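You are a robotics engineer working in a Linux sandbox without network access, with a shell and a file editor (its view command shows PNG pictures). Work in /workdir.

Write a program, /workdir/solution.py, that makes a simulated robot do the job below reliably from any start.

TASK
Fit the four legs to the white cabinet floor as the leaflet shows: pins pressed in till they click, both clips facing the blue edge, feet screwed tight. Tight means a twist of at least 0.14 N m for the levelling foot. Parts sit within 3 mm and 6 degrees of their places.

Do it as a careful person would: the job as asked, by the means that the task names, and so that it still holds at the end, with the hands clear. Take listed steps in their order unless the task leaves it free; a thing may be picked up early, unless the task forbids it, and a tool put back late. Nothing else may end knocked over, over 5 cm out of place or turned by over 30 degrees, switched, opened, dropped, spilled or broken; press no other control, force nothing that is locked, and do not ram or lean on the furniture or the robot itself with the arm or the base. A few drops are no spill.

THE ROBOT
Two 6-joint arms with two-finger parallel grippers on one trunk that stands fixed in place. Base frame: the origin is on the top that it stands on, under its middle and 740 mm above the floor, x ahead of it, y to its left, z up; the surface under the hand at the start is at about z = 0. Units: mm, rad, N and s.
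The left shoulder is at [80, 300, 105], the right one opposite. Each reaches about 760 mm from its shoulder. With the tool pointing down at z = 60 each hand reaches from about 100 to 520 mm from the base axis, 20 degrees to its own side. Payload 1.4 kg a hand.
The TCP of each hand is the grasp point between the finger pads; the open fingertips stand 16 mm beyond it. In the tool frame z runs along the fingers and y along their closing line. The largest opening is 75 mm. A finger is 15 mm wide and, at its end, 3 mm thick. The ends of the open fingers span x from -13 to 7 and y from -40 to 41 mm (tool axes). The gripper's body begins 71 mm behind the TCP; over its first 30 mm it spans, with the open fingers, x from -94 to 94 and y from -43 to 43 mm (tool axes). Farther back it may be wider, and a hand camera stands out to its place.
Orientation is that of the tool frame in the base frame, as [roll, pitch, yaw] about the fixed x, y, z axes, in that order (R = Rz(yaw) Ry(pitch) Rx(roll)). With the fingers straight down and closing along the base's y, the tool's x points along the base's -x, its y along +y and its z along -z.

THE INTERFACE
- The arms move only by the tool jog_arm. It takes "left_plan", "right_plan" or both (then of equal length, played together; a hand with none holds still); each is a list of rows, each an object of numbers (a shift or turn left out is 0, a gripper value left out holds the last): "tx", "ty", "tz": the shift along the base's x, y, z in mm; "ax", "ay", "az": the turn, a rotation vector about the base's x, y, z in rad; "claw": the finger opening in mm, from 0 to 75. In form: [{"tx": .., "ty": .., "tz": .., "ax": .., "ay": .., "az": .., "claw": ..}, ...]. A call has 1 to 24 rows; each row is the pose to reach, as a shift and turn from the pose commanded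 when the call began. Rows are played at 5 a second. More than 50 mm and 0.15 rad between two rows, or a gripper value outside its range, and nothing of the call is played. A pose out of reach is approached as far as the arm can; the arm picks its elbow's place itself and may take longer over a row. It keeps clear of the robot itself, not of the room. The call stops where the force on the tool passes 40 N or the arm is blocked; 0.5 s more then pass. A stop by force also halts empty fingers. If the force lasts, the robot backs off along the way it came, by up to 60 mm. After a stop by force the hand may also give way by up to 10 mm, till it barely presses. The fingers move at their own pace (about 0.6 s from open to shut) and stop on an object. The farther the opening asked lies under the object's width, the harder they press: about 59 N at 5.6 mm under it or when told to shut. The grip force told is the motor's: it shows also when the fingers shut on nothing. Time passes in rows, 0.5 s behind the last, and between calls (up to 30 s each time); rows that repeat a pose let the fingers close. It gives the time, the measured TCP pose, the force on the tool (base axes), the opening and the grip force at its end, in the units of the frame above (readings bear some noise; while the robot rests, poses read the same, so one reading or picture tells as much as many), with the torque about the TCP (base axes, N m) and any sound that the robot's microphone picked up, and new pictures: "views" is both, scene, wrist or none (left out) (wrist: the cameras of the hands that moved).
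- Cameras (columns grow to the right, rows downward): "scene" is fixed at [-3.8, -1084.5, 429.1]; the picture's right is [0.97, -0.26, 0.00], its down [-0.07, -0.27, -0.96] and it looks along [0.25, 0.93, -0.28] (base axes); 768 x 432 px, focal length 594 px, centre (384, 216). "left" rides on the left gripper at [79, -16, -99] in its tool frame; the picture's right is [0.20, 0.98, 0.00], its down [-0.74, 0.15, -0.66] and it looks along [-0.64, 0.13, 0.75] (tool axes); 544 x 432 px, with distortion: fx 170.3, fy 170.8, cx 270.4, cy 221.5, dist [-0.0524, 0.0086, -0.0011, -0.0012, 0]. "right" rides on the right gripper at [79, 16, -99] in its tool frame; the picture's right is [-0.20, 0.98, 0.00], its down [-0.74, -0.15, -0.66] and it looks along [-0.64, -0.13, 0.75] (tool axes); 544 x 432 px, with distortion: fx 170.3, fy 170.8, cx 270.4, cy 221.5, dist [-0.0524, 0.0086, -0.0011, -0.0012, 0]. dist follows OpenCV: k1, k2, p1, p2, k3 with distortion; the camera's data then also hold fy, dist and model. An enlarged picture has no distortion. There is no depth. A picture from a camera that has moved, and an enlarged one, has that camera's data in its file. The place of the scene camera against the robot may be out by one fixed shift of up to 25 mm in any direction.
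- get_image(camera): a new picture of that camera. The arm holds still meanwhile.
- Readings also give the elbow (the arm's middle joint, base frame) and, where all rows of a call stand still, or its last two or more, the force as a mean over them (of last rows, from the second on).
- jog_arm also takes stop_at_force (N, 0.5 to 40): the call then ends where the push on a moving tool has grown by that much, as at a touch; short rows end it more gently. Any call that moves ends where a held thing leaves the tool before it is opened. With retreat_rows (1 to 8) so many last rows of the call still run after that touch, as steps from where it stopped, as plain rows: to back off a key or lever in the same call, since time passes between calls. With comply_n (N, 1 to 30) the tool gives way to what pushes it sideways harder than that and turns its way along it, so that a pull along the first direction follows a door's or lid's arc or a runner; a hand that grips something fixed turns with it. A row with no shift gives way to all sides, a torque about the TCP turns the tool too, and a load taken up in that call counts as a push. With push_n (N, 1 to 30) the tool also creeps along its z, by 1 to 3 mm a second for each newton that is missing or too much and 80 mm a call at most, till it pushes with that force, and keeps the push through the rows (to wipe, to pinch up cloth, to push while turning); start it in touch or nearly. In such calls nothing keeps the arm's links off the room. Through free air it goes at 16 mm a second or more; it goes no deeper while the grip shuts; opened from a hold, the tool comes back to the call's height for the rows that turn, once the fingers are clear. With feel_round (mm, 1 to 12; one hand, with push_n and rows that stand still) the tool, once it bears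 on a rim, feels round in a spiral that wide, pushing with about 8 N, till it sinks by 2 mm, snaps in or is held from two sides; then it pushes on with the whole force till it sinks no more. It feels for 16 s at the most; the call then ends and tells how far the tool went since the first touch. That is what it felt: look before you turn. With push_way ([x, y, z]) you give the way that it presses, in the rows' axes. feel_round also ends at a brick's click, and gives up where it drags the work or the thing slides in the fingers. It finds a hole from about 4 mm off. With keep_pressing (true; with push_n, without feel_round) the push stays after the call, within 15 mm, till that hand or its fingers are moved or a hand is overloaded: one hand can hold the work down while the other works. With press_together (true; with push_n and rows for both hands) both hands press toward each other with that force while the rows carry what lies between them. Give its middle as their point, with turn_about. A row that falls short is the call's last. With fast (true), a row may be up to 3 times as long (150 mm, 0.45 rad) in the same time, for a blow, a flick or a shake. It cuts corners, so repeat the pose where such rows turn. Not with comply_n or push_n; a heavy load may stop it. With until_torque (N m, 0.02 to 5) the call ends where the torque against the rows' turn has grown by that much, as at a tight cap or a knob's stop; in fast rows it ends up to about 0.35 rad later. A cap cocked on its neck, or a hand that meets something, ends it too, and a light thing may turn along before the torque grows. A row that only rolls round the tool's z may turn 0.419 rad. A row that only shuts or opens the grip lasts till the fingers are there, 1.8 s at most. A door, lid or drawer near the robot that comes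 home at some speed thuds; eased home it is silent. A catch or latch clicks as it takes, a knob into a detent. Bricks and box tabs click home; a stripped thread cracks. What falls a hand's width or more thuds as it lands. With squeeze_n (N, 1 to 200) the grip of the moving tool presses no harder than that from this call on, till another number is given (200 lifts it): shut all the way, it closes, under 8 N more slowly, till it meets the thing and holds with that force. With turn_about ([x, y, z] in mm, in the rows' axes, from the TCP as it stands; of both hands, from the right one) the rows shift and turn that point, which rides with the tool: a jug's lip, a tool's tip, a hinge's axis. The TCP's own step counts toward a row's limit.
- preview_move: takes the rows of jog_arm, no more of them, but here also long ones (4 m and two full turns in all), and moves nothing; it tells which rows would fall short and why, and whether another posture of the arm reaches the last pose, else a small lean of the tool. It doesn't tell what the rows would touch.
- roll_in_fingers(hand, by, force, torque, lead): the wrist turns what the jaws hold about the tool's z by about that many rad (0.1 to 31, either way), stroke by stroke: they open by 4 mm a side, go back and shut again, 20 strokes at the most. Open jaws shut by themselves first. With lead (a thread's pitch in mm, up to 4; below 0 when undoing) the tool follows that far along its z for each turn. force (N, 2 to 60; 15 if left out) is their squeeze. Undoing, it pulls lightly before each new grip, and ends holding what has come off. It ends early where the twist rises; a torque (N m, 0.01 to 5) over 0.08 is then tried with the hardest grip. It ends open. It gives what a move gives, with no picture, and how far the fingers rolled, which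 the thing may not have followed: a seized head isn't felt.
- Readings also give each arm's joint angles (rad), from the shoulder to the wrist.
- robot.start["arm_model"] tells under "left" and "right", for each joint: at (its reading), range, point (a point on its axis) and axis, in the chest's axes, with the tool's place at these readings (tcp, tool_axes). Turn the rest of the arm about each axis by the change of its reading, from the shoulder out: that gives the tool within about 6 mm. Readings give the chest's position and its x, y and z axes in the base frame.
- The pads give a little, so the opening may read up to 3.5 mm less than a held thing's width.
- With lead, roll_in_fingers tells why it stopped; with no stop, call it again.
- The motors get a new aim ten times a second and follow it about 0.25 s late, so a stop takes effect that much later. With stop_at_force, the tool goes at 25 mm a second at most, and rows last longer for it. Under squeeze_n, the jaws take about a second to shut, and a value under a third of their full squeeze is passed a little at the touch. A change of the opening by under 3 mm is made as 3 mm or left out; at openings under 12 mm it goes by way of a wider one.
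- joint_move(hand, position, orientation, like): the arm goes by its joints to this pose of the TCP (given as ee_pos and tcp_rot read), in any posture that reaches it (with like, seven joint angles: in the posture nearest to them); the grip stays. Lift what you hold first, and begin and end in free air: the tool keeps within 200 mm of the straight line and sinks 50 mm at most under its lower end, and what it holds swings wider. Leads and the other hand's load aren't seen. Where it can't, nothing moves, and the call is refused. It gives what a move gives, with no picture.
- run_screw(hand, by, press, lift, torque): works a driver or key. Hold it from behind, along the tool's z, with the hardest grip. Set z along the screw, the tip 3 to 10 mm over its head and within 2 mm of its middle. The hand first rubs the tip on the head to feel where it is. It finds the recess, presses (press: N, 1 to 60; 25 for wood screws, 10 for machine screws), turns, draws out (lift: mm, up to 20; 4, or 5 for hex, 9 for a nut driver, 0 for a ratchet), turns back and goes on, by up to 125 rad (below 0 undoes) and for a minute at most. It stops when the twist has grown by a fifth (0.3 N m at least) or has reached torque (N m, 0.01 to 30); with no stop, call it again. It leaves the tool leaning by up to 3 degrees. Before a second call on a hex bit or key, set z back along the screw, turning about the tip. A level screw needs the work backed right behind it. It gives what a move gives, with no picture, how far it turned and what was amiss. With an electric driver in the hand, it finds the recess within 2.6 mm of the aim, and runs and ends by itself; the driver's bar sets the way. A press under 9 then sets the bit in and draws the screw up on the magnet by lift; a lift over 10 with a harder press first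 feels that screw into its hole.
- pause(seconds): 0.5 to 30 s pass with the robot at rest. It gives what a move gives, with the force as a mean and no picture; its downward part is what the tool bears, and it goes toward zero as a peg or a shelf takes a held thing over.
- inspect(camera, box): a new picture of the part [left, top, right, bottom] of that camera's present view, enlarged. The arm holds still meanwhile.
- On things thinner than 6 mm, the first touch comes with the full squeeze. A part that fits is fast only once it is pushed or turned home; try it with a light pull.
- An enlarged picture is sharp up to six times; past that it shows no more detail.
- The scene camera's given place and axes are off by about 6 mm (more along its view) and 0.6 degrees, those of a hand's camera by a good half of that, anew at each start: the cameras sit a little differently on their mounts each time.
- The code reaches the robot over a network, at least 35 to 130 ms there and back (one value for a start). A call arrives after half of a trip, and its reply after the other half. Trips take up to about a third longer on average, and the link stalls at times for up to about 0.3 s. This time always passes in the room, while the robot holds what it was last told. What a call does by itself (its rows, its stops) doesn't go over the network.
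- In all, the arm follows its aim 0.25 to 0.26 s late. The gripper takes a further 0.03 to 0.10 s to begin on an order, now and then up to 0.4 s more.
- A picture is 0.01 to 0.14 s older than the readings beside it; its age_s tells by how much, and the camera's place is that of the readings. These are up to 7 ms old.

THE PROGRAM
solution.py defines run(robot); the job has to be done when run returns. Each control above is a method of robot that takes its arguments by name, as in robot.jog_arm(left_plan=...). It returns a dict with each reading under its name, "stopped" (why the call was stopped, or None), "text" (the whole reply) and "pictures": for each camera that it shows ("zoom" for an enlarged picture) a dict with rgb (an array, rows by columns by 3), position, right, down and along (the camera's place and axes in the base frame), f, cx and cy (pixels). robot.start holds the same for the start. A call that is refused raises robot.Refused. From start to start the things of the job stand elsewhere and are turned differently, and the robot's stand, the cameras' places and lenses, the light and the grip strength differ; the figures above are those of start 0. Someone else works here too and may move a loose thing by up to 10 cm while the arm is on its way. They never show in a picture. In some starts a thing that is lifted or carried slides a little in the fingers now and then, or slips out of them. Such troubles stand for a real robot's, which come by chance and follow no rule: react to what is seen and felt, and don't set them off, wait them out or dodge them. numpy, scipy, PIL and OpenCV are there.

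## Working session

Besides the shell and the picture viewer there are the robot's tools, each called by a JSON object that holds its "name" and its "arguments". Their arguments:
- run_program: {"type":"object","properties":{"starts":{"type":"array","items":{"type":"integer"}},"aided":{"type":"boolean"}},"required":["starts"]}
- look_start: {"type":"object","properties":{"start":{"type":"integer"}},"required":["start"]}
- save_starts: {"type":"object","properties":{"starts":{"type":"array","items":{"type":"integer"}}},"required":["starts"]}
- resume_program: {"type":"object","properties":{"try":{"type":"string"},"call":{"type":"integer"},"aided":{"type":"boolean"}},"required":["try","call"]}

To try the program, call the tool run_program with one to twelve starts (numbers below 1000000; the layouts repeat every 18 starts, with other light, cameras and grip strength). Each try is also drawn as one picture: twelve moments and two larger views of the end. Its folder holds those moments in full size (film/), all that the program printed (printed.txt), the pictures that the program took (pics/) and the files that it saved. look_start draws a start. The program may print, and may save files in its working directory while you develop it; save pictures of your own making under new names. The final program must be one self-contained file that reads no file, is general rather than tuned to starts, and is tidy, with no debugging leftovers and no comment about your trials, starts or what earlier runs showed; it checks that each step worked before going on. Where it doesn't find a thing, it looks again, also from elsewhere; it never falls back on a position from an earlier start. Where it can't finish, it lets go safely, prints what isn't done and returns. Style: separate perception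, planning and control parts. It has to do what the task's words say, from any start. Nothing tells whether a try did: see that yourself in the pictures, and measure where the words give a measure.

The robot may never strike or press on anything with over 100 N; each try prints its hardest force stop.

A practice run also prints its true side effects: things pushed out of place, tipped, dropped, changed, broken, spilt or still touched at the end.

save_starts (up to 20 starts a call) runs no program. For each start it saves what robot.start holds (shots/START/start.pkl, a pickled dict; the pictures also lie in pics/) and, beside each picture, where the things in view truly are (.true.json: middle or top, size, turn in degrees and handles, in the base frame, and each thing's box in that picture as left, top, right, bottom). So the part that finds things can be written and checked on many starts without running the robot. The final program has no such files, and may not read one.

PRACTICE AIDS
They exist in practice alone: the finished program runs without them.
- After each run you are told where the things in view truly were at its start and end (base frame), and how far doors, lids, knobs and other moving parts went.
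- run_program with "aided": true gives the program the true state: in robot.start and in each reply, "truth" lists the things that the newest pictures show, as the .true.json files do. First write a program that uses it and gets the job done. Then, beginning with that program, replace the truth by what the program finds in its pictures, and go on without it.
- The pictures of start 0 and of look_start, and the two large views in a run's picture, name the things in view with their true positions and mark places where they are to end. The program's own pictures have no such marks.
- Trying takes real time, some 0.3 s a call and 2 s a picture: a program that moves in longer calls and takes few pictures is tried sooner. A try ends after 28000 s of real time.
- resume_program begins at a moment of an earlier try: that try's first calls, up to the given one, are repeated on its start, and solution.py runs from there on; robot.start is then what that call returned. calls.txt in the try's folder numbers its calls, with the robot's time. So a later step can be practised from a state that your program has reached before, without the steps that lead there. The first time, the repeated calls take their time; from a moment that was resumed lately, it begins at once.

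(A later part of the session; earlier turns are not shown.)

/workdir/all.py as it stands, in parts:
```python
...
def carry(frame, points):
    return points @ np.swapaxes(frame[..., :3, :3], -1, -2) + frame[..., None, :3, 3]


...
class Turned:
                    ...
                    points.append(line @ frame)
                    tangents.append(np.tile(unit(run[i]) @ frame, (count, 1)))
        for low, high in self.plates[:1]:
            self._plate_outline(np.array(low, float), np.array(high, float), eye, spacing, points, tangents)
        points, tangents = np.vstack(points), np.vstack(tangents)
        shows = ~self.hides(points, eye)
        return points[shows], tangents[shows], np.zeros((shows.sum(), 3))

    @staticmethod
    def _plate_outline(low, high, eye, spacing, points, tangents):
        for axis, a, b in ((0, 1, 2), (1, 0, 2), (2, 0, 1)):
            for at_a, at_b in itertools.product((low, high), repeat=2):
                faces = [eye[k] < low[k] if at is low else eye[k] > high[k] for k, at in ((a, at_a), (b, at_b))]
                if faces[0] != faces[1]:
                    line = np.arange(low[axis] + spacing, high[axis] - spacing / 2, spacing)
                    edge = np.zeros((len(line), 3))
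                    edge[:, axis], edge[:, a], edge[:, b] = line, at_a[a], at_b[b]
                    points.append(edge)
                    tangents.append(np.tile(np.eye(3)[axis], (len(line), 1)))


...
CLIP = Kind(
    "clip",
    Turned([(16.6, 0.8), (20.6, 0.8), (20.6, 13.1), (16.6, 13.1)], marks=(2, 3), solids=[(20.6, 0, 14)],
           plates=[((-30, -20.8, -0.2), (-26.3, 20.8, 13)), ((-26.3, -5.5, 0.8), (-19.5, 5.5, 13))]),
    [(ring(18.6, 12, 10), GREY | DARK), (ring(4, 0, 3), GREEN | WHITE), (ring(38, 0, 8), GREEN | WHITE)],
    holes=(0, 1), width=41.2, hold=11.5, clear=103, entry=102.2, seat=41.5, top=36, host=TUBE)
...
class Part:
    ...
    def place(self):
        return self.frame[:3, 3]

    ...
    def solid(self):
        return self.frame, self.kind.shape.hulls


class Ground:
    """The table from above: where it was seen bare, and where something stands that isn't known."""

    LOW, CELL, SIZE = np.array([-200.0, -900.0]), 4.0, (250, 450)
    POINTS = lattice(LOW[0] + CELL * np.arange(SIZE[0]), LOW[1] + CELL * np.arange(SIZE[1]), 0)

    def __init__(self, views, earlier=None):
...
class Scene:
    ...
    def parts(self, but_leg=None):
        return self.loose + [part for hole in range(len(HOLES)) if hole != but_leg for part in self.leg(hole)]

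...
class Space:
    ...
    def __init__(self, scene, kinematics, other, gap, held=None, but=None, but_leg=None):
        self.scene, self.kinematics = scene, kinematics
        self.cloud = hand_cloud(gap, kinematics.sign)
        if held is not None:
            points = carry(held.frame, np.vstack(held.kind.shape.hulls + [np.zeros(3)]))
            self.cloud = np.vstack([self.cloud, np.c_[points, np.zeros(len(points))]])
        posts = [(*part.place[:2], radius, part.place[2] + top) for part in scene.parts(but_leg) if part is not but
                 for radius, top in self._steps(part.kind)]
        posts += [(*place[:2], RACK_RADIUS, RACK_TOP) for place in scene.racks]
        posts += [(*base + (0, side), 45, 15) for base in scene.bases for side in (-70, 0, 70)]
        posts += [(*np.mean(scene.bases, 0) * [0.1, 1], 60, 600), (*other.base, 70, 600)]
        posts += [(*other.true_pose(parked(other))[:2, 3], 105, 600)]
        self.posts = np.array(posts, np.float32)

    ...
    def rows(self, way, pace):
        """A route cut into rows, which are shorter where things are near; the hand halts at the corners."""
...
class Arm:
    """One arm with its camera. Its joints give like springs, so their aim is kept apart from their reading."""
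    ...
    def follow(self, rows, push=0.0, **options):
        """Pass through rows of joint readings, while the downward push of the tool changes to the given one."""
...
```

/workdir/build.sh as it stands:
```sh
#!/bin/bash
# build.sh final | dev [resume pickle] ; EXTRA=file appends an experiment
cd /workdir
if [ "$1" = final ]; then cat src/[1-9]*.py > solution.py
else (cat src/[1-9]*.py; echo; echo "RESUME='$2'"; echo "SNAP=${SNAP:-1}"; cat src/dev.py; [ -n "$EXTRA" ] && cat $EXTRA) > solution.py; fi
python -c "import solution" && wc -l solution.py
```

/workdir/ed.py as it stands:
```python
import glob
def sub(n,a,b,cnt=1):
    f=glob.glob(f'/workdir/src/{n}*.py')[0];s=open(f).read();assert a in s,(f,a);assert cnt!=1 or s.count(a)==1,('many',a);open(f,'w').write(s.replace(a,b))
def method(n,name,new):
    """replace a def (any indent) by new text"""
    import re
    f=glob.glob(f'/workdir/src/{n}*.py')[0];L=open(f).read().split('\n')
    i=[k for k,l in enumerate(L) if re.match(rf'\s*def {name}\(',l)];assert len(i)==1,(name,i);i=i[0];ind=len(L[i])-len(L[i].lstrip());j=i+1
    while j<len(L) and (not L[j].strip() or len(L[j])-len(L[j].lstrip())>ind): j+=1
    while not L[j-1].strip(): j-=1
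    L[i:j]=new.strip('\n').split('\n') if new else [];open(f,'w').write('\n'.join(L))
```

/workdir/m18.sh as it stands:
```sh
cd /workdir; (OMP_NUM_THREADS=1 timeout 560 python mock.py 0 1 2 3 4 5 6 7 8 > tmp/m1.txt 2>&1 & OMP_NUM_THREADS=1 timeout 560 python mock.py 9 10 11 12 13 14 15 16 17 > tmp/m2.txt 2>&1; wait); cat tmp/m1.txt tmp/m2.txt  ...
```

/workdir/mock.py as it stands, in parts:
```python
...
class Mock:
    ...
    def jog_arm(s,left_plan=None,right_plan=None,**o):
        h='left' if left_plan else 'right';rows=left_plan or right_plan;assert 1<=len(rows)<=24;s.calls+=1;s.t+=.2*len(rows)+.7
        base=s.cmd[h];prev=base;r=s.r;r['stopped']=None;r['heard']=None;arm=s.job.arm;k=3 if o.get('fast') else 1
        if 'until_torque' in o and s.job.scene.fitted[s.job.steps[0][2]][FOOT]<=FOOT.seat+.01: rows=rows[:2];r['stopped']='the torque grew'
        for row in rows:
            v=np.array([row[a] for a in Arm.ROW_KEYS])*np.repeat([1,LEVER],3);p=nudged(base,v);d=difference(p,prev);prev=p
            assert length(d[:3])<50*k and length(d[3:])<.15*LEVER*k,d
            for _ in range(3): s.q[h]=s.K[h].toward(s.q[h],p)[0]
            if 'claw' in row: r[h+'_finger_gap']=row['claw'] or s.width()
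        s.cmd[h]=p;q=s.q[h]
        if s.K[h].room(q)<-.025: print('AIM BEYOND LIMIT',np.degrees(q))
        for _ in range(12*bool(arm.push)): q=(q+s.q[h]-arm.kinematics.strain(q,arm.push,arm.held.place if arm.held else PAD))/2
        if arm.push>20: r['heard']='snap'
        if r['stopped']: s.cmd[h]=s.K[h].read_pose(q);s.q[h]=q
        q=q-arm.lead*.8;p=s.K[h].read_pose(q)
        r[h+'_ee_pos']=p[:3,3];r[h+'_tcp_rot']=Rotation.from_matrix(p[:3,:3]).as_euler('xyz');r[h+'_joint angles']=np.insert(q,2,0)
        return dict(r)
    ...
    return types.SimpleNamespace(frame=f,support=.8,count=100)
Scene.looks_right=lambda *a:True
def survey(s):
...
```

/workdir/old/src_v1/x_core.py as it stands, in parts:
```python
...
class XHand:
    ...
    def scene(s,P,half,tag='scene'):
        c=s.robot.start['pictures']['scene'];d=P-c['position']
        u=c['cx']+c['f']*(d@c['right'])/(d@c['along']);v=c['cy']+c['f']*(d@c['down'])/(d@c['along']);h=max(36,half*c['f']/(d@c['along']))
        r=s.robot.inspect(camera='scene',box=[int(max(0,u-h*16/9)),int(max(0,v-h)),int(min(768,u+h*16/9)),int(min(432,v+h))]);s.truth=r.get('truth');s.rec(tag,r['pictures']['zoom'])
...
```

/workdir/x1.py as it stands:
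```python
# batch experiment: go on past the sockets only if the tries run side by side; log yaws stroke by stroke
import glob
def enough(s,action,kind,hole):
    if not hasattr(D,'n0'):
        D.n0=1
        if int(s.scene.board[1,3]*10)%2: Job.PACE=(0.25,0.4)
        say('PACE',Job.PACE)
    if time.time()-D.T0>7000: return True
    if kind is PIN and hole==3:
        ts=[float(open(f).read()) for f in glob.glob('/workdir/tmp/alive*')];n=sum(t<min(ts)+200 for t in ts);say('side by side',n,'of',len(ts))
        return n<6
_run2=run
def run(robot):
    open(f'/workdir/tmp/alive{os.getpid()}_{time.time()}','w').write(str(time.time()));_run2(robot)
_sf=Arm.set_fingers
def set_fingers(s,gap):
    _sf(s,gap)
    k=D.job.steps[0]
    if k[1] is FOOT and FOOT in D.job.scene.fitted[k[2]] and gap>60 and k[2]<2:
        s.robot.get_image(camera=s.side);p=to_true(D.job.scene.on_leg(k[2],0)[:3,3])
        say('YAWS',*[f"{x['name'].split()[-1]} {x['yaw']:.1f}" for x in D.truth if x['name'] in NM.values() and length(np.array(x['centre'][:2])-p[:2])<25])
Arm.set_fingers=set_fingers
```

```bash
cd /workdir && python - <<'EOF'
from ed import *
sub('50',"""        posts = [(*part.place[:2], radius, part.place[2] + top) for part in scene.parts(but_leg) if part is not but
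                 for radius, top in self._steps(part.kind)]
""","""        posts = [post for part in scene.parts(but_leg) if part is not but for post in part.posts]
""")
sub('50',"""    @staticmethod
    def _steps(kind):
        return [(radius, top) for radius, _, top in kind.shape.solids] + ([(36.5, 13)] if kind is CLIP else [])

""","")
sub('40',"""        return self.frame, self.kind.shape.hulls
""","""        return self.frame, self.kind.shape.hulls

    @property
    def posts(self):
        \"\"\"Upright cylinders (x, y, radius, top) that contain the part.\"\"\"
        tops = [(radius, (0, 0, top)) for radius, _, top in self.kind.shape.solids]
        tops += [(4.5, (-28, y, 13)) for y in np.linspace(-18, 18, 6) if self.kind is CLIP]
        return [(x, y, radius, z) for radius, top in tops for x, y, z in carry(self.frame, np.array([top]))]
""")
s=open('mock.py').read()
a=s.index("        for _ in range(12*bool");b=s.index("\n",a)
s=s[:a]+"        if arm.push: q=arm.goal+arm.lead if not r['stopped'] else arm.q"+s[b:]
s=s.replace("Scene.looks_right=","_f=Arm.follow\ndef follow(s,rows,*a,**k): s.goal=rows[-1];return _f(s,rows,*a,**k)\nArm.follow=follow\nScene.looks_right=")
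open('mock.py','w').write(s)
EOF
bash m18.sh
```

```text
0:  . . . . . r0 r-6 r0 . l20 . . l10q-20 r0 l20 [l 170 10] r20 [r 120 20] r20 [l 180 0] r10 [r 180 0] [r drag0] [r drag0] ddcalls 620 sim 1069 cpu 28
1:  . . . . . . . . . . . l20 l0q-20 . l10 [l 180 0] l10 [l 180 0] l10 [l 130 0] l10 [l 130 0] ddddcalls 617 sim 1048 cpu 27
2:  . . . . . . . . . . l20 l30 . l0q20 l10 [l 150 10] l10 [l 180 0] . [l 180 0] l10 [l 160 0] ddddcalls 602 sim 1038 cpu 27
3:  . . . . . . . . l10 . l10 l30 . . l10 [l 150 10] l10 [l 180 10] . [l 180 0] l10 [l 180 0] ddddcalls 600 sim 1029 cpu 23
4:  . . . . . . . . . l10 l20 l20 . . l10 [l 180 10] l10 [l 180 0] . [l 180 0] l10 [l 170 0] ddddcalls 593 sim 1009 cpu 31
5:  . . . . . r0 r10 r0 . l20 . . l-6q180 r0 l20 [l 180 0] r20 [r 140 20] r20 [l 180 0] r10 [r 180 0] [r drag0] [r drag0] ddcalls 608 sim 1066 cpu 29
6:  . . . . . . . . . . l10 l20 . . l10 [l 170 10] l10 [l 180 10] . [l 180 0] l10 [l 180 0] ddddcalls 598 sim 1026 cpu 34
7:  . . . . . . . . . . . l20 . . l10 [l 180 10] l10 [l 170 10] l10 [l 180 0] l10 [l 180 0] ddddcalls 598 sim 1023 cpu 36
8:  . . . . . . . . . l-6 l20 l38 . . l10 [l 160 10] l10 [l 180 10] . [l 180 0] l10 [l 180 0] ddddcalls 594 sim 1020 cpu 28
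9:  . . . . . . . r0 . l10 . . . l10 l10 [l 170 10] l20 [l 110 10] l20 [l 180 0] r20 [l 180 0] ddddcalls 624 sim 1060 cpu 33
10:  . . . . . . . . . . l10 l20 . . l10 [l 170 10] l10 [l 180 10] . [l 180 0] l10 [l 180 0] ddddcalls 597 sim 1024 cpu 27
11:  . . . . . . . . . l-6 l20 l30 . . l10 [l 170 10] l10 [l 180 10] . [l 180 0] l10 [l 180 0] ddddcalls 598 sim 1037 cpu 28
12:  . . . . . . . . . . l10 l30 l0q-20 . l10 [l 180 0] l10 [l 180 10] l10 [l 150 0] l20 [l 180 0] ddddcalls 601 sim 1029 cpu 32
13:  . . . . . r0 r20 r0 . l20 . . l0q20 r0 l30 [l 170 10] r20 [r 100 10] r20 [l 180 0] r10 [r 180 0] [r drag0] [r drag0] ddcalls 628 sim 1078 cpu 39
14:  . . . . . . . . . . . l20 . . l10 [l 180 0] l10 [l 180 10] l10 [l 180 0] l20 [l 180 0] ddddcalls 596 sim 1015 cpu 31
15:  . . . . . . . . . . . l20 . . l10 [l 180 10] l10 [l 180 10] l10 [l 180 0] l20 [l 180 0] ddddcalls 600 sim 1032 cpu 29
16:  . . . . . r0 r-6 r0 . l20 . l10 l10q-20 r0 l20 [l 180 10] r20 [r 120 20] r20 [l 180 0] r10 [r 180 0] [r drag0] [r drag0] ddcalls 617 sim 1070 cpu 38
17:  . . . . . . . . . . . . . . l10 [l 180 0] l10 [l 180 0] l10 [l 180 0] l30 [l 160 0] ddddcalls 595 sim 1014 cpu 33
```

```bash
cd /workdir && rm -f tmp/alive*; EXTRA=x1.py ./build.sh dev
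```

```text
2008 solution.py
```

{"name": "run_program", "arguments": {"starts": [108,109,110,111,113,115,116,117,119,120,121,124], "aided": true}}

```text
start 108: the program ran to its end; ended at 2012 s after 1109 calls; force stops 0; side effects: none; picture: runs/026_start108/film.png
truly, at the start (base frame, mm): cabinet floor middle [307.0, 57.0, 9.0], turned -90.0 degrees; leg socket middle [178.0, 241.0, 18.0], turned -75.0 degrees; leg tube middle [371.0, 272.0, 40.0], turned -110.0 degrees; toe kick clip middle [258.0, -152.0, 7.0], turned -82.0 degrees; leg socket middle [214.0, 330.0, 18.0], turned -75.0 degrees; leg tube middle [362.0, 368.0, 40.0], turned -80.0 degrees; toe kick clip middle [253.0, -272.0, 7.0], turned -98.0 degrees; leg socket middle [287.0, 235.0, 18.0], turned -92.0 degrees; leg tube middle [430.0, 234.0, 40.0], turned -117.0 degrees; leg socket middle [292.0, 356.0, 18.0], turned -94.0 degrees; leg tube middle [423.0, 324.0, 40.0], turned -96.0 degrees; locking pin middle [195.0, -116.0, 27.0], turned -90.0 degrees; levelling foot middle [346.0, -141.0, 19.0], turned -110.0 degrees; locking pin middle [195.0, -162.0, 27.0], turned -90.0 degrees; levelling foot middle [346.0, -265.0, 19.0], turned -90.0 degrees; locking pin middle [195.0, -208.0, 27.0], turned -90.0 degrees
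truly, at the end (base frame, mm): cabinet floor middle [307.0, 57.0, 9.0], turned -90.0 degrees; leg socket middle [224.0, 143.0, 25.0], turned -127.0 degrees; leg tube middle [223.0, -28.0, 63.0], turned 68.0 degrees; toe kick clip middle [221.0, 143.0, 49.0], turned -89.0 degrees; leg socket middle [394.0, 141.0, 25.0], turned -78.0 degrees; leg tube middle [225.0, 143.0, 63.0], turned -158.0 degrees; toe kick clip middle [218.0, -28.0, 49.0], turned -90.0 degrees; leg socket middle [393.0, -28.0, 25.0], turned 156.0 degrees; leg tube middle [394.0, -28.0, 63.0], turned -54.0 degrees; leg socket middle [223.0, -28.0, 25.0], turned -106.0 degrees; leg tube middle [393.0, 141.0, 63.0], turned 100.0 degrees; levelling foot middle [393.0, 141.0, 98.0], turned -125.0 degrees; levelling foot middle [225.0, 143.0, 98.0], turned -50.0 degrees; levelling foot middle [223.0, -28.0, 98.0], turned -67.0 degrees; red pipe middle [205.0, -363.0, 41.0], turned -90.0 degrees; blue pipe middle [255.0, -363.0, 41.0], turned -90.0 degrees

start 109: the program ran to its end; ended at 261 s after 166 calls; force stops 0; side effects: none; picture: runs/026_start109/film.png
truly, at the start (base frame, mm): cabinet floor middle [262.0, 300.0, 9.0], turned -90.0 degrees; leg socket middle [55.0, 469.0, 18.0], turned -101.0 degrees; leg tube middle [303.0, 545.0, 40.0], turned -83.0 degrees; leg socket middle [135.0, 561.0, 18.0], turned -78.0 degrees; leg tube middle [321.0, 601.0, 40.0], turned -92.0 degrees; toe kick clip middle [217.0, 34.0, 7.0], turned -102.0 degrees; leg socket middle [226.0, 510.0, 18.0], turned -78.0 degrees; leg tube middle [315.0, 491.0, 40.0], turned -89.0 degrees; leg socket middle [233.0, 602.0, 18.0], turned -112.0 degrees; leg tube middle [445.0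, 613.0, 40.0], turned -97.0 degrees; locking pin middle [145.0, 134.0, 27.0], turned -90.0 degrees; levelling foot middle [303.0, 120.0, 19.0], turned -92.0 degrees; locking pin middle [145.0, 88.0, 27.0], turned -90.0 degrees; levelling foot middle [301.0, -2.0, 19.0], turned -62.0 degrees; locking pin middle [145.0, 42.0, 27.0], turned -90.0 degrees; levelling foot middle [373.0, 118.0, 19.0], turned -87.0 degrees
truly, at the end (base frame, mm): cabinet floor middle [262.0, 300.0, 9.0], turned -90.0 degrees; leg socket middle [347.0, 214.0, 25.0], turned 138.0 degrees; leg tube middle [303.0, 545.0, 40.0], turned -83.0 degrees; toe kick clip middle [212.0, 120.0, 7.0], turned -99.0 degrees; leg socket middle [347.0, 385.0, 25.0], turned -139.0 degrees; leg tube middle [321.0, 601.0, 40.0], turned -92.0 degrees; toe kick clip middle [217.0, 34.0, 7.0], turned -102.0 degrees; leg socket middle [178.0, 385.0, 25.0], turned -109.0 degrees; leg tube middle [315.0, 491.0, 40.0], turned -89.0 degrees; leg socket middle [177.0, 215.0, 25.0], turned 48.0 degrees; leg tube middle [445.0, 613.0, 40.0], turned -97.0 degrees; locking pin middle [145.0, 134.0, 27.0], turned -90.0 degrees; levelling foot middle [303.0, 120.0, 19.0], turned -92.0 degrees; locking pin middle [145.0, 88.0, 27.0], turned -90.0 degrees; levelling foot middle [301.0, -2.0, 19.0], turned -62.0 degrees; locking pin middle [145.0, 42.0, 27.0], turned -90.0 degrees
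Stopped: there is no free way
Not done: fit the pin of leg 4
Not done: fit the pin of leg 3
Not done: fit the pin of leg 2
Not done: fit the pin of leg 1
Not done: fit the tube of leg 4
Not done: fit the tube of leg 3
Not done: fit the tube of leg 2
Not done: fit the tube of leg 1
Not done: fit the clip of leg 2
Not done: fit the clip of leg 1
Not done: fit the foot of leg 4
Not done: fit the foot of leg 3
Not done: fit the foot of leg 2
Not done: fit the foot of leg 1
Not done: straighten the clip of leg 1
Not done: straighten the clip of leg 2

start 110: the program ran to its end; ended at 1794 s after 1076 calls; force stops 0; side effects: none; picture: runs/026_start110/film.png
truly, at the start (base frame, mm): cabinet floor middle [292.0, 420.0, 9.0], turned -89.0 degrees; leg socket middle [59.0, 483.0, 18.0], turned -79.0 degrees; leg tube middle [315.0, 611.0, 40.0], turned -96.0 degrees; toe kick clip middle [204.0, 227.0, 7.0], turned -90.0 degrees; leg socket middle [43.0, 568.0, 18.0], turned -101.0 degrees; leg tube middle [447.0, 671.0, 40.0], turned -61.0 degrees; toe kick clip middle [218.0, 160.0, 7.0], turned -70.0 degrees; leg tube middle [388.0, 597.0, 40.0], turned -93.0 degrees; leg socket middle [177.0, 704.0, 18.0], turned -91.0 degrees; leg tube middle [352.0, 735.0, 40.0], turned -99.0 degrees; locking pin middle [145.0, 234.0, 27.0], turned -90.0 degrees; levelling foot middle [302.0, 239.0, 19.0], turned -86.0 degrees; locking pin middle [145.0, 188.0, 27.0], turned -90.0 degrees; levelling foot middle [296.0, 158.0, 19.0], turned -107.0 degrees; locking pin middle [145.0, 142.0, 27.0], turned -90.0 degrees; levelling foot middle [386.0, 221.0, 19.0], turned -102.0 degrees
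truly, at the end (base frame, mm): cabinet floor middle [292.0, 420.0, 9.0], turned -89.0 degrees; leg socket middle [380.0, 336.0, 25.0], turned -173.0 degrees; leg tube middle [379.0, 336.0, 63.0], turned 90.0 degrees; toe kick clip middle [207.0, 334.0, 49.0], turned -85.0 degrees; leg socket middle [377.0, 506.0, 25.0], turned -110.0 degrees; leg tube middle [207.0, 503.0, 63.0], turned -65.0 degrees; toe kick clip middle [202.0, 503.0, 49.0], turned -88.0 degrees; leg socket middle [207.0, 504.0, 25.0], turned -164.0 degrees; leg tube middle [377.0, 506.0, 63.0], turned -118.0 degrees; leg socket middle [210.0, 334.0, 25.0], turned -134.0 degrees; leg tube middle [211.0, 334.0, 63.0], turned 101.0 degrees; levelling foot middle [211.0, 334.0, 98.0], turned -126.0 degrees; levelling foot middle [207.0, 503.0, 98.0], turned -22.0 degrees; levelling foot middle [379.0, 336.0, 98.0], turned 144.0 degrees; levelling foot middle [377.0, 506.0, 98.0], turned -42.0 degrees; cabinet leg leaflet middle [546.0, 410.0, 133.0], turned -90.0 degrees

start 111: the program ran to its end; ended at 3283 s after 1165 calls; force stops 0; side effects: none; picture: runs/026_start111/film.png
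truly, at the start (base frame, mm): cabinet floor middle [315.0, 376.0, 9.0], turned -90.0 degrees; leg socket middle [120.0, 520.0, 18.0], turned -104.0 degrees; leg tube middle [373.0, 572.0, 40.0], turned -69.0 degrees; toe kick clip middle [285.0, 158.0, 7.0], turned -72.0 degrees; leg tube middle [376.0, 638.0, 40.0], turned -113.0 degrees; toe kick clip middle [268.0, 28.0, 7.0], turned -69.0 degrees; leg socket middle [293.0, 563.0, 18.0], turned -91.0 degrees; leg tube middle [430.0, 564.0, 40.0], turned -68.0 degrees; leg socket middle [302.0, 656.0, 18.0], turned -70.0 degrees; leg tube middle [497.0, 670.0, 40.0], turned -120.0 degrees; locking pin middle [195.0, 184.0, 27.0], turned -90.0 degrees; levelling foot middle [359.0, 185.0, 19.0], turned -90.0 degrees; locking pin middle [195.0, 138.0, 27.0], turned -90.0 degrees; levelling foot middle [343.0, 28.0, 19.0], turned -99.0 degrees; locking pin middle [195.0, 92.0, 27.0], turned -90.0 degrees; levelling foot middle [436.0, 144.0, 19.0], turned -81.0 degrees
truly, at the end (base frame, mm): cabinet floor middle [315.0, 376.0, 9.0], turned -90.0 degrees; leg socket middle [156.0, 602.0, 19.0], turned -106.0 degrees; leg tube middle [373.0, 572.0, 40.0], turned -69.0 degrees; toe kick clip middle [285.0, 158.0, 7.0], turned -72.0 degrees; leg socket middle [401.0, 461.0, 25.0], turned -61.0 degrees; leg tube middle [376.0, 638.0, 40.0], turned -113.0 degrees; toe kick clip middle [268.0, 28.0, 7.0], turned -69.0 degrees; leg socket middle [403.0, 291.0, 25.0], turned 140.0 degrees; leg tube middle [430.0, 564.0, 40.0], turned -68.0 degrees; leg socket middle [231.0, 460.0, 25.0], turned -20.0 degrees; leg tube middle [497.0, 670.0, 40.0], turned -120.0 degrees; locking pin middle [195.0, 184.0, 27.0],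 turned -90.0 degrees; levelling foot middle [359.0, 185.0, 19.0], turned -90.0 degrees; locking pin middle [195.0, 138.0, 27.0], turned -90.0 degrees; levelling foot middle [343.0, 28.0, 19.0], turned -99.0 degrees; locking pin middle [195.0, 92.0, 27.0], turned -90.0 degrees
Stopped: no socket can be brought to its place
Not done: fit the socket of leg 1
Not done: fit the pin of leg 4
Not done: fit the pin of leg 3
Not done: fit the pin of leg 2
Not done: fit the pin of leg 1
Not done: fit the tube of leg 4
Not done: fit the tube of leg 3
Not done: fit the tube of leg 2
Not done: fit the tube of leg 1
Not done: fit the clip of leg 2
Not done: fit the clip of leg 1
Not done: fit the foot of leg 4
Not done: fit the foot of leg 3
Not done: fit the foot of leg 2
Not done: fit the foot of leg 1
Not done: straighten the clip of leg 1
Not done: straighten the clip of leg 2

start 113: the program ran to its end; ended at 4225 s after 1742 calls; force stops 0; side effects: none; picture: runs/026_start113/film.png
truly, at the start (base frame, mm): cabinet floor middle [273.0, 64.0, 9.0], turned -87.0 degrees; leg socket middle [181.0, 268.0, 18.0], turned -93.0 degrees; leg tube middle [383.0, 278.0, 40.0], turned -82.0 degrees; toe kick clip middle [272.0, -148.0, 7.0], turned -84.0 degrees; leg socket middle [208.0, 358.0, 18.0], turned -61.0 degrees; leg tube middle [379.0, 338.0, 40.0], turned -98.0 degrees; toe kick clip middle [318.0, -274.0, 7.0], turned -107.0 degrees; leg socket middle [301.0, 266.0, 18.0], turned -104.0 degrees; leg tube middle [444.0, 282.0, 40.0], turned -101.0 degrees; leg socket middle [298.0, 348.0, 18.0], turned -97.0 degrees; leg tube middle [435.0, 371.0, 40.0], turned -78.0 degrees; locking pin middle [195.0, -116.0, 27.0], turned -90.0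 degrees; levelling foot middle [359.0, -126.0, 19.0], turned -89.0 degrees; locking pin middle [195.0, -162.0, 27.0], turned -90.0 degrees; levelling foot middle [348.0, -198.0, 19.0], turned -92.0 degrees; locking pin middle [195.0, -208.0, 27.0], turned -90.0 degrees
truly, at the end (base frame, mm): cabinet floor middle [273.0, 64.0, 9.0], turned -87.0 degrees; leg socket middle [194.0, -25.0, 25.0], turned 168.0 degrees; leg tube middle [383.0, 278.0, 40.0], turned -82.0 degrees; toe kick clip middle [272.0, -148.0, 7.0], turned -84.0 degrees; leg socket middle [353.0, 154.0, 25.0], turned -56.0 degrees; leg tube middle [379.0, 338.0, 40.0], turned -98.0 degrees; toe kick clip middle [318.0, -274.0, 7.0], turned -107.0 degrees; leg socket middle [364.0, -15.0, 25.0], turned -160.0 degrees; leg tube middle [444.0, 282.0, 40.0], turned -101.0 degrees; leg socket middle [184.0, 144.0, 25.0], turned -61.0 degrees; leg tube middle [435.0, 371.0, 40.0], turned -78.0 degrees; locking pin middle [354.0, 154.0, 31.0], turned -157.0 degrees; levelling foot middle [359.0, -126.0, 19.0], turned -89.0 degrees; locking pin middle [195.0, -162.0, 27.0], turned -90.0 degrees; levelling foot middle [348.0, -198.0, 19.0], turned -92.0 degrees; locking pin middle [195.0, -208.0, 27.0], turned -90.0 degrees
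Stopped: enough
Not done: fit the pin of leg 3
Not done: fit the pin of leg 2
Not done: fit the pin of leg 1
Not done: fit the tube of leg 4
Not done: fit the tube of leg 3
Not done: fit the tube of leg 2
Not done: fit the tube of leg 1
Not done: fit the clip of leg 2
Not done: fit the clip of leg 1
Not done: fit the foot of leg 4
Not done: fit the foot of leg 3
Not done: fit the foot of leg 2
Not done: fit the foot of leg 1
Not done: straighten the clip of leg 1
Not done: straighten the clip of leg 2

start 115: the program ran to its end; ended at 1086 s after 688 calls; force stops 0; side effects: none; picture: runs/026_start115/film.png
truly, at the start (base frame, mm): cabinet floor middle [316.0, 260.0, 9.0], turned -90.0 degrees; leg socket middle [143.0, 445.0, 18.0], turned -72.0 degrees; leg tube middle [380.0, 450.0, 40.0], turned -105.0 degrees; toe kick clip middle [257.0, 38.0, 7.0], turned -88.0 degrees; leg socket middle [221.0, 500.0, 18.0], turned -95.0 degrees; leg tube middle [372.0, 539.0, 40.0], turned -77.0 degrees; toe kick clip middle [256.0, -56.0, 7.0], turned -88.0 degrees; leg socket middle [292.0, 470.0, 18.0], turned -86.0 degrees; leg tube middle [436.0, 445.0, 40.0], turned -92.0 degrees; leg socket middle [291.0, 560.0, 18.0], turned -92.0 degrees; leg tube middle [544.0, 467.0, 40.0], turned -53.0 degrees; locking pin middle [195.0, 84.0, 27.0], turned -90.0 degrees; levelling foot middle [345.0, 77.0, 19.0], turned -92.0 degrees; locking pin middle [195.0, 38.0, 27.0], turned -90.0 degrees; levelling foot middle [348.0, -18.0, 19.0], turned -101.0 degrees; locking pin middle [195.0, -8.0, 27.0], turned -90.0 degrees
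truly, at the end (base frame, mm): cabinet floor middle [316.0, 260.0, 9.0], turned -90.0 degrees; leg socket middle [402.0, 344.0, 25.0], turned -45.0 degrees; leg tube middle [402.0, 343.0, 63.0], turned 161.0 degrees; toe kick clip middle [225.0, 175.0, 49.0], turned -88.0 degrees; leg socket middle [400.0, 174.0, 25.0], turned -125.0 degrees; leg tube middle [400.0, 173.0, 63.0], turned -7.0 degrees; toe kick clip middle [229.0, 345.0, 49.0], turned -91.0 degrees; leg socket middle [233.0, 345.0, 25.0], turned -178.0 degrees; leg tube middle [233.0, 345.0, 63.0], turned 116.0 degrees; leg socket middle [230.0, 175.0, 25.0], turned -114.0 degrees; leg tube middle [230.0, 175.0, 63.0], turned -120.0 degrees; levelling foot middle [230.0, 175.0, 98.0], turned -85.0 degrees; levelling foot middle [402.0, 343.0, 98.0], turned -52.0 degrees; levelling foot middle [400.0, 173.0, 98.0], turned -114.0 degrees; levelling foot middle [233.0, 345.0, 98.0], turned -75.0 degrees; knurled nut middle [282.0, -235.0, 12.0], turned -90.0 degrees

start 116: the program ran to its end; ended at 1184 s after 736 calls; force stops 0; side effects: none; picture: runs/026_start116/film.png
truly, at the start (base frame, mm): cabinet floor middle [313.0, 369.0, 9.0], turned -89.0 degrees; leg socket middle [91.0, 520.0, 18.0], turned -81.0 degrees; leg tube middle [366.0, 569.0, 40.0], turned -82.0 degrees; toe kick clip middle [276.0, 189.0, 7.0], turned -98.0 degrees; leg socket middle [108.0, 600.0, 18.0], turned -90.0 degrees; leg tube middle [378.0, 651.0, 40.0], turned -75.0 degrees; toe kick clip middle [275.0, 44.0, 7.0], turned -84.0 degrees; leg tube middle [484.0, 563.0, 40.0], turned -106.0 degrees; leg tube middle [563.0, 578.0, 40.0], turned -103.0 degrees; locking pin middle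 [195.0, 184.0, 27.0], turned -90.0 degrees; levelling foot middle [356.0, 155.0, 19.0], turned -93.0 degrees; locking pin middle [195.0, 138.0, 27.0], turned -90.0 degrees; levelling foot middle [356.0, 53.0, 19.0], turned -93.0 degrees; locking pin middle [195.0, 92.0, 27.0], turned -90.0 degrees; levelling foot middle [425.0, 154.0, 19.0], turned -91.0 degrees; locking pin middle [195.0, 46.0, 27.0], turned -90.0 degrees
truly, at the end (base frame, mm): cabinet floor middle [313.0, 369.0, 9.0], turned -89.0 degrees; leg socket middle [400.0, 284.0, 25.0], turned -166.0 degrees; leg tube middle [398.0, 454.0, 63.0], turned 94.0 degrees; toe kick clip middle [228.0, 282.0, 49.0], turned -88.0 degrees; leg socket middle [398.0, 455.0, 25.0], turned -147.0 degrees; leg tube middle [400.0, 284.0, 63.0], turned -172.0 degrees; toe kick clip middle [224.0, 451.0, 49.0], turned -87.0 degrees; leg socket middle [228.0, 452.0, 25.0], turned -126.0 degrees; leg tube middle [228.0, 452.0, 63.0], turned -126.0 degrees; leg socket middle [231.0, 282.0, 25.0], turned -174.0 degrees; leg tube middle [232.0, 282.0, 63.0], turned -118.0 degrees; levelling foot middle [400.0, 284.0, 98.0], turned -109.0 degrees; levelling foot middle [398.0, 454.0, 98.0], turned -39.0 degrees; levelling foot middle [228.0, 452.0, 98.0], turned -69.0 degrees; levelling foot middle [232.0, 282.0, 98.0], turned -94.0 degrees; knurled nut middle [210.0, -135.0, 12.0], turned -90.0 degrees

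start 117: the program ran to its end; ended at 1365 s after 722 calls; force stops 0; side effects: none; picture: runs/026_start117/film.png
truly, at the start (base frame, mm): cabinet floor middle [316.0, 162.0, 9.0], turned -98.0 degrees; leg socket middle [150.0, 371.0, 18.0], turned -83.0 degrees; leg tube middle [372.0, 372.0, 40.0], turned -100.0 degrees; toe kick clip middle [265.0, -35.0, 7.0], turned -93.0 degrees; leg socket middle [156.0, 459.0, 18.0], turned -74.0 degrees; leg tube middle [366.0, 463.0, 40.0], turned -83.0 degrees; toe kick clip middle [260.0, -143.0, 7.0], turned -103.0 degrees; leg socket middle [290.0, 367.0, 18.0], turned -82.0 degrees; leg tube middle [452.0, 368.0, 40.0], turned -125.0 degrees; leg socket middle [247.0, 438.0, 18.0], turned -88.0 degrees; leg tube middle [445.0, 468.0, 40.0], turned -74.0 degrees; locking pin middle [195.0, -16.0, 27.0], turned -90.0 degrees; levelling foot middle [343.0, -44.0, 19.0], turned -97.0 degrees; locking pin middle [195.0, -62.0, 27.0], turned -90.0 degrees; levelling foot middle [346.0, -124.0, 19.0], turned -75.0 degrees; locking pin middle [195.0, -108.0, 27.0], turned -90.0 degrees
truly, at the end (base frame, mm): cabinet floor middle [316.0, 162.0, 9.0], turned -98.0 degrees; leg socket middle [413.0, 234.0, 25.0], turned 159.0 degrees; leg tube middle [413.0, 234.0, 63.0], turned 122.0 degrees; toe kick clip middle [239.0, 259.0, 49.0], turned -94.0 degrees; leg socket middle [389.0, 66.0, 25.0], turned -153.0 degrees; leg tube middle [245.0, 259.0, 63.0], turned -80.0 degrees; toe kick clip middle [260.0, -143.0, 7.0], turned -103.0 degrees; leg socket middle [245.0, 258.0, 25.0], turned -31.0 degrees; leg tube middle [389.0, 67.0, 63.0], turned -172.0 degrees; leg socket middle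 [221.0, 90.0, 25.0], turned -63.0 degrees; leg tube middle [220.0, 90.0, 63.0], turned -92.0 degrees; levelling foot middle [343.0, -44.0, 19.0], turned -97.0 degrees; levelling foot middle [346.0, -124.0, 19.0], turned -75.0 degrees; levelling foot middle [431.0, -44.0, 19.0], turned -74.0 degrees; levelling foot middle [494.0, -126.0, 19.0], turned -99.0 degrees; knurled nut middle [210.0, -335.0, 12.0], turned -90.0 degrees
Stopped: no clip can be brought to its place
Not done: fit the clip of leg 1
Not done: fit the foot of leg 4
Not done: fit the foot of leg 3
Not done: fit the foot of leg 2
Not done: fit the foot of leg 1
Not done: straighten the clip of leg 1
Not done: straighten the clip of leg 2

start 119: the program ran to its end; ended at 1368 s after 536 calls; force stops 0; side effects: none; picture: runs/026_start119/film.png
truly, at the start (base frame, mm): cabinet floor middle [316.0, 367.0, 9.0], turned -84.0 degrees; leg socket middle [99.0, 484.0, 18.0], turned -115.0 degrees; leg tube middle [357.0, 570.0, 40.0], turned -90.0 degrees; toe kick clip middle [295.0, 167.0, 7.0], turned -99.0 degrees; leg socket middle [178.0, 665.0, 18.0], turned -110.0 degrees; leg tube middle [370.0, 662.0, 40.0], turned -79.0 degrees; toe kick clip middle [264.0, 32.0, 7.0], turned -82.0 degrees; leg socket middle [262.0, 576.0, 18.0], turned -96.0 degrees; leg tube middle [471.0, 564.0, 40.0], turned -115.0 degrees; leg socket middle [303.0, 656.0, 18.0], turned -89.0 degrees; leg tube middle [549.0, 579.0, 40.0], turned -89.0 degrees; locking pin middle [195.0, 184.0, 27.0], turned -90.0 degrees; levelling foot middle [365.0, 173.0, 19.0], turned -95.0 degrees; locking pin middle [195.0, 138.0, 27.0], turned -90.0 degrees; levelling foot middle [341.0, 77.0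, 19.0], turned -107.0 degrees; locking pin middle [195.0, 92.0, 27.0], turned -90.0 degrees
truly, at the end (base frame, mm): cabinet floor middle [316.0, 367.0, 9.0], turned -84.0 degrees; leg socket middle [392.0, 461.0, 25.0], turned -167.0 degrees; leg tube middle [392.0, 461.0, 63.0], turned -103.0 degrees; toe kick clip middle [295.0, 167.0, 7.0], turned -99.0 degrees; leg socket middle [223.0, 442.0, 25.0], turned -27.0 degrees; leg tube middle [409.0, 290.0, 63.0], turned -132.0 degrees; toe kick clip middle [264.0, 32.0, 7.0], turned -82.0 degrees; leg socket middle [410.0, 291.0, 25.0], turned -159.0 degrees; leg tube middle [223.0, 443.0, 63.0], turned -89.0 degrees; leg socket middle [241.0, 274.0, 25.0], turned -94.0 degrees; leg tube middle [242.0, 273.0, 63.0], turned -90.0 degrees; locking pin middle [241.0, 274.0, 31.0], turned -55.0 degrees; levelling foot middle [365.0, 173.0, 19.0], turned -95.0 degrees; levelling foot middle [341.0, 77.0, 19.0], turned -107.0 degrees; levelling foot middle [440.0, 169.0, 19.0], turned -81.0 degrees; levelling foot middle [441.0, 30.0, 19.0], turned -67.0 degrees
Stopped: no tube can be brought to its place
Not done: fit the tube of leg 1
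Not done: fit the clip of leg 2
Not done: fit the clip of leg 1
Not done: fit the foot of leg 4
Not done: fit the foot of leg 3
Not done: fit the foot of leg 2
Not done: fit the foot of leg 1
Not done: straighten the clip of leg 1
Not done: straighten the clip of leg 2

start 120: the program ran to its end; ended at 1120 s after 516 calls; force stops 0; side effects: leg tube3 on the floor; picture: runs/026_start120/film.png
truly, at the start (base frame, mm): cabinet floor middle [286.0, 256.0, 9.0], turned -91.0 degrees; leg socket middle [170.0, 450.0, 18.0], turned -90.0 degrees; leg tube middle [352.0, 497.0, 40.0], turned -91.0 degrees; toe kick clip middle [274.0, 71.0, 7.0], turned -92.0 degrees; leg socket middle [99.0, 451.0, 18.0], turned -96.0 degrees; leg tube middle [492.0, 447.0, 40.0], turned -100.0 degrees; toe kick clip middle [267.0, -61.0, 7.0], turned -97.0 degrees; leg socket middle [251.0, 449.0, 18.0], turned -107.0 degrees; leg tube middle [433.0, 429.0, 40.0], turned -108.0 degrees; leg socket middle [261.0, 541.0, 18.0], turned -98.0 degrees; leg tube middle [567.0, 469.0, 40.0], turned -71.0 degrees; locking pin middle [195.0, 84.0, 27.0], turned -90.0 degrees; levelling foot middle [359.0, 66.0, 19.0], turned -76.0 degrees; locking pin middle [195.0, 38.0, 27.0], turned -90.0 degrees; levelling foot middle [344.0, -26.0, 19.0], turned -89.0 degrees; locking pin middle [195.0, -8.0, 27.0], turned -90.0 degrees
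truly, at the end (base frame, mm): cabinet floor middle [286.0, 256.0, 9.0], turned -91.0 degrees; leg socket middle [374.0, 339.0, 25.0], turned -132.0 degrees; leg tube middle [374.0, 339.0, 63.0], turned -112.0 degrees; toe kick clip middle [274.0, 71.0, 7.0], turned -92.0 degrees; leg socket middle [370.0, 169.0, 25.0], turned 143.0 degrees; leg tube middle [204.0, 342.0, 63.0], turned 178.0 degrees; leg socket middle [204.0, 342.0, 25.0], turned -99.0 degrees; leg tube middle [370.0, 169.0, 63.0], turned -80.0 degrees; leg socket middle [200.0, 173.0, 25.0], turned -130.0 degrees; levelling foot middle [359.0, 66.0, 19.0], turned -76.0 degrees; levelling foot middle [344.0, -26.0, 19.0], turned -89.0 degrees; locking pin middle [200.0, 173.0, 31.0], turned -78.0 degrees; levelling foot middle [445.0, 65.0, 19.0], turned -91.0 degrees; levelling foot middle [435.0, -61.0, 19.0], turned -91.0 degrees; knurled nut middle [210.0, -235.0, 12.0], turned -90.0 degrees; knurled nut middle [282.0, -235.0, 12.0], turned -90.0 degrees
Stopped: no tube can be brought to its place
Not done: fit the tube of leg 1
Not done: fit the clip of leg 2
Not done: fit the clip of leg 1
Not done: fit the foot of leg 4
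Not done: fit the foot of leg 3
Not done: fit the foot of leg 2
Not done: fit the foot of leg 1
Not done: straighten the clip of leg 1
Not done: straighten the clip of leg 2

start 121: the program ran to its end; ended at 562 s after 366 calls; force stops 0; side effects: none; picture: runs/026_start121/film.png
truly, at the start (base frame, mm): cabinet floor middle [288.0, 58.0, 9.0], turned -94.0 degrees; leg socket middle [216.0, 262.0, 18.0], turned -91.0 degrees; leg tube middle [354.0, 266.0, 40.0], turned -88.0 degrees; toe kick clip middle [277.0, -143.0, 7.0], turned -72.0 degrees; leg socket middle [206.0, 353.0, 18.0], turned -81.0 degrees; leg tube middle [367.0, 330.0, 40.0], turned -92.0 degrees; toe kick clip middle [257.0, -241.0, 7.0], turned -96.0 degrees; leg socket middle [289.0, 250.0, 18.0], turned -94.0 degrees; leg tube middle [443.0, 240.0, 40.0], turned -107.0 degrees; leg socket middle [282.0, 356.0, 18.0], turned -83.0 degrees; leg tube middle [440.0, 301.0, 40.0], turned -60.0 degrees; locking pin middle [195.0, -116.0, 27.0], turned -90.0 degrees; levelling foot middle [359.0, -155.0, 19.0], turned -92.0 degrees; locking pin middle [195.0, -162.0, 27.0], turned -90.0 degrees; levelling foot middle [344.0, -244.0, 19.0], turned -74.0 degrees; locking pin middle [195.0, -208.0, 27.0], turned -90.0 degrees
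truly, at the end (base frame, mm): cabinet floor middle [288.0, 58.0, 9.0], turned -94.0 degrees; leg socket middle [379.0, 136.0, 25.0], turned -115.0 degrees; leg tube middle [379.0, 136.0, 63.0], turned -3.0 degrees; toe kick clip middle [277.0, -143.0, 7.0], turned -72.0 degrees; leg socket middle [367.0, -33.0, 25.0], turned -4.0 degrees; leg tube middle [367.0, -33.0, 63.0], turned -146.0 degrees; toe kick clip middle [257.0, -241.0, 7.0], turned -96.0 degrees; leg socket middle [210.0, 149.0, 25.0], turned -18.0 degrees; leg tube middle [197.0, -21.0, 63.0], turned -1.0 degrees; leg socket middle [197.0, -21.0, 25.0], turned -47.0 degrees; leg tube middle [209.0, 148.0, 63.0], turned -144.0 degrees; levelling foot middle [359.0, -155.0, 19.0], turned -92.0 degrees; levelling foot middle [344.0, -244.0, 19.0], turned -74.0 degrees; levelling foot middle [444.0, -157.0, 19.0], turned -95.0 degrees; locking pin middle [198.0, -21.0, 31.0], turned -25.0 degrees; levelling foot middle [419.0, -269.0, 19.0], turned -97.0 degrees
Stopped: no clip can be brought to its place
Not done: fit the clip of leg 2
Not done: fit the clip of leg 1
Not done: fit the foot of leg 4
Not done: fit the foot of leg 3
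Not done: fit the foot of leg 2
Not done: fit the foot of leg 1
Not done: straighten the clip of leg 1
Not done: straighten the clip of leg 2

start 124: the program ran to its end; ended at 4105 s after 1686 calls; force stops 0; side effects: none; picture: runs/026_start124/film.png
truly, at the start (base frame, mm): cabinet floor middle [305.0, 68.0, 9.0], turned -84.0 degrees; leg socket middle [199.0, 274.0, 18.0], turned -91.0 degrees; leg tube middle [361.0, 292.0, 40.0], turned -92.0 degrees; toe kick clip middle [256.0, -144.0, 7.0], turned -87.0 degrees; leg socket middle [199.0, 365.0, 18.0], turned -97.0 degrees; leg tube middle [501.0, 221.0, 40.0], turned -88.0 degrees; toe kick clip middle [276.0, -248.0, 7.0], turned -83.0 degrees; leg socket middle [287.0, 266.0, 18.0], turned -94.0 degrees; leg tube middle [443.0, 280.0, 40.0], turned -91.0 degrees; leg socket middle [295.0, 342.0, 18.0], turned -108.0 degrees; leg tube middle [528.0, 327.0, 40.0], turned -99.0 degrees; locking pin middle [195.0, -116.0, 27.0], turned -90.0 degrees; levelling foot middle [346.0, -155.0, 19.0], turned -89.0 degrees; locking pin middle [195.0, -162.0, 27.0], turned -90.0 degrees; levelling foot middle [348.0, -273.0, 19.0], turned -96.0 degrees; locking pin middle [195.0, -208.0, 27.0], turned -90.0 degrees
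truly, at the end (base frame, mm): cabinet floor middle [305.0, 68.0, 9.0], turned -84.0 degrees; leg socket middle [381.0, 162.0, 25.0], turned -124.0 degrees; leg tube middle [361.0, 292.0, 40.0], turned -92.0 degrees; toe kick clip middle [256.0, -144.0, 7.0], turned -87.0 degrees; leg socket middle [213.0, 144.0, 25.0], turned -92.0 degrees; leg tube middle [501.0, 221.0, 40.0], turned -88.0 degrees; toe kick clip middle [276.0, -248.0, 7.0], turned -83.0 degrees; leg socket middle [399.0, -8.0, 25.0], turned 32.0 degrees; leg socket middle [230.0, -25.0, 25.0], turned -102.0 degrees; locking pin middle [382.0, 162.0, 31.0], turned -74.0 degrees; levelling foot middle [346.0, -155.0, 19.0], turned -89.0 degrees; locking pin middle [195.0, -162.0, 27.0], turned -90.0 degrees; levelling foot middle [348.0, -273.0, 19.0], turned -96.0 degrees; locking pin middle [195.0, -208.0, 27.0], turned -90.0 degrees; levelling foot middle [432.0, -125.0, 19.0], turned -83.0 degrees; locking pin middle [195.0, -254.0, 27.0], turned -90.0 degrees
Stopped: enough
Not done: fit the pin of leg 3
Not done: fit the pin of leg 2
Not done: fit the pin of leg 1
Not done: fit the tube of leg 4
Not done: fit the tube of leg 3
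Not done: fit the tube of leg 2
Not done: fit the tube of leg 1
Not done: fit the clip of leg 2
Not done: fit the clip of leg 1
Not done: fit the foot of leg 4
Not done: fit the foot of leg 3
Not done: fit the foot of leg 2
Not done: fit the foot of leg 1
Not done: straighten the clip of leg 1
Not done: straighten the clip of leg 2
```

```bash
cd /workdir
for r in runs/026_*; do echo "$r $(head -1 $r/out.txt | cut -d' ' -f2-) $(grep PACE $r/out.txt) $(tail -1 $r/out.txt | cut -c1-90)"; grep SETBACK $r/out.txt | sed 's/^ *SETBACK//' | cut -c1-70 | sort | uniq -c | sort -rn | head -6; done
```

```text
runs/026_start108 Tue Dec 29 12:45:12 2026 4894  PACE (0.25, 0.4) END 1109 2011.7 6020.211239814758 cpu 242.184733689 MB 446
runs/026_start109 Tue Dec 29 12:45:14 2026 4910  PACE (0.25, 0.4) END 166 260.8 756.8664839267731 cpu 54.675356313 MB 338
      8  there is no free way
runs/026_start110 Tue Dec 29 12:46:11 2026 4935  PACE (0.14, 0.35) END 1076 1793.6 6344.042860984802 cpu 147.935009493 MB 339
      3  a place can't be looked at
      3  a clip would not face the blue edge
      1  the left hand met something (left hand out of reach, approached as fa
      1  no hand can get at the leg
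      1  a clip was not seen
      1  a clip is gone from its place
runs/026_start111 Tue Dec 29 12:46:07 2026 4919  PACE (0.14, 0.35) END 1165 3283.3 6518.876306772232 cpu 1430.78715463 MB 583
    495  a place can't be looked at
      7  no socket can be brought to its place
      1  a socket is gone from its place
runs/026_start113 Tue Dec 29 12:46:10 2026 4927  PACE (0.25, 0.4) END 1742 4225.4 7658.660959243774 cpu 1262.565504263 MB 826
      3  there is no free way
      2  a place can't be looked at
      1  enough
runs/026_start115 Tue Dec 29 12:46:13 2026 4943  PACE (0.25, 0.4) END 688 1086.2 4323.725081682205 cpu 73.99723396 MB 335
      1  a socket is gone from its place
runs/026_start116 Tue Dec 29 12:45:13 2026 4907  PACE (0.14, 0.35) END 736 1184.3 4653.329769611359 cpu 97.51643629 MB 411
     11  a place can't be looked at
runs/026_start117 Tue Dec 29 12:45:11 2026 4886  PACE (0.14, 0.35) END 722 1365.2 3073.8060414791107 cpu 223.041314316 MB 463
      7  no clip can be brought to its place
      1  a socket is gone from its place
      1  a place can't be looked at
runs/026_start119 Tue Dec 29 12:44:34 2026 4854  PACE (0.14, 0.35) END 536 1368.1 3317.0808625221252 cpu 573.979310572 MB 342
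      6  no tube can be brought to its place
      6  a place can't be looked at
      1  the left hand met something (left hand out of reach, approached as fa
runs/026_start120 Tue Dec 29 12:44:36 2026 4870  PACE (0.14, 0.35) END 516 1119.7 2645.115559577942 cpu 297.417250631 MB 343
     24  a place can't be looked at
      6  no tube can be brought to its place
      1  a tube slipped out of the fingers
runs/026_start121 Tue Dec 29 12:44:35 2026 4862  PACE (0.14, 0.35) END 366 562.1 1554.2208321094513 cpu 73.652962289 MB 341
      7  no clip can be brought to its place
runs/026_start124 Tue Dec 29 12:44:37 2026 4878  PACE (0.25, 0.4) END 1686 4104.7 7625.780198812485 cpu 1295.936857152 MB 833
      1  enough
```

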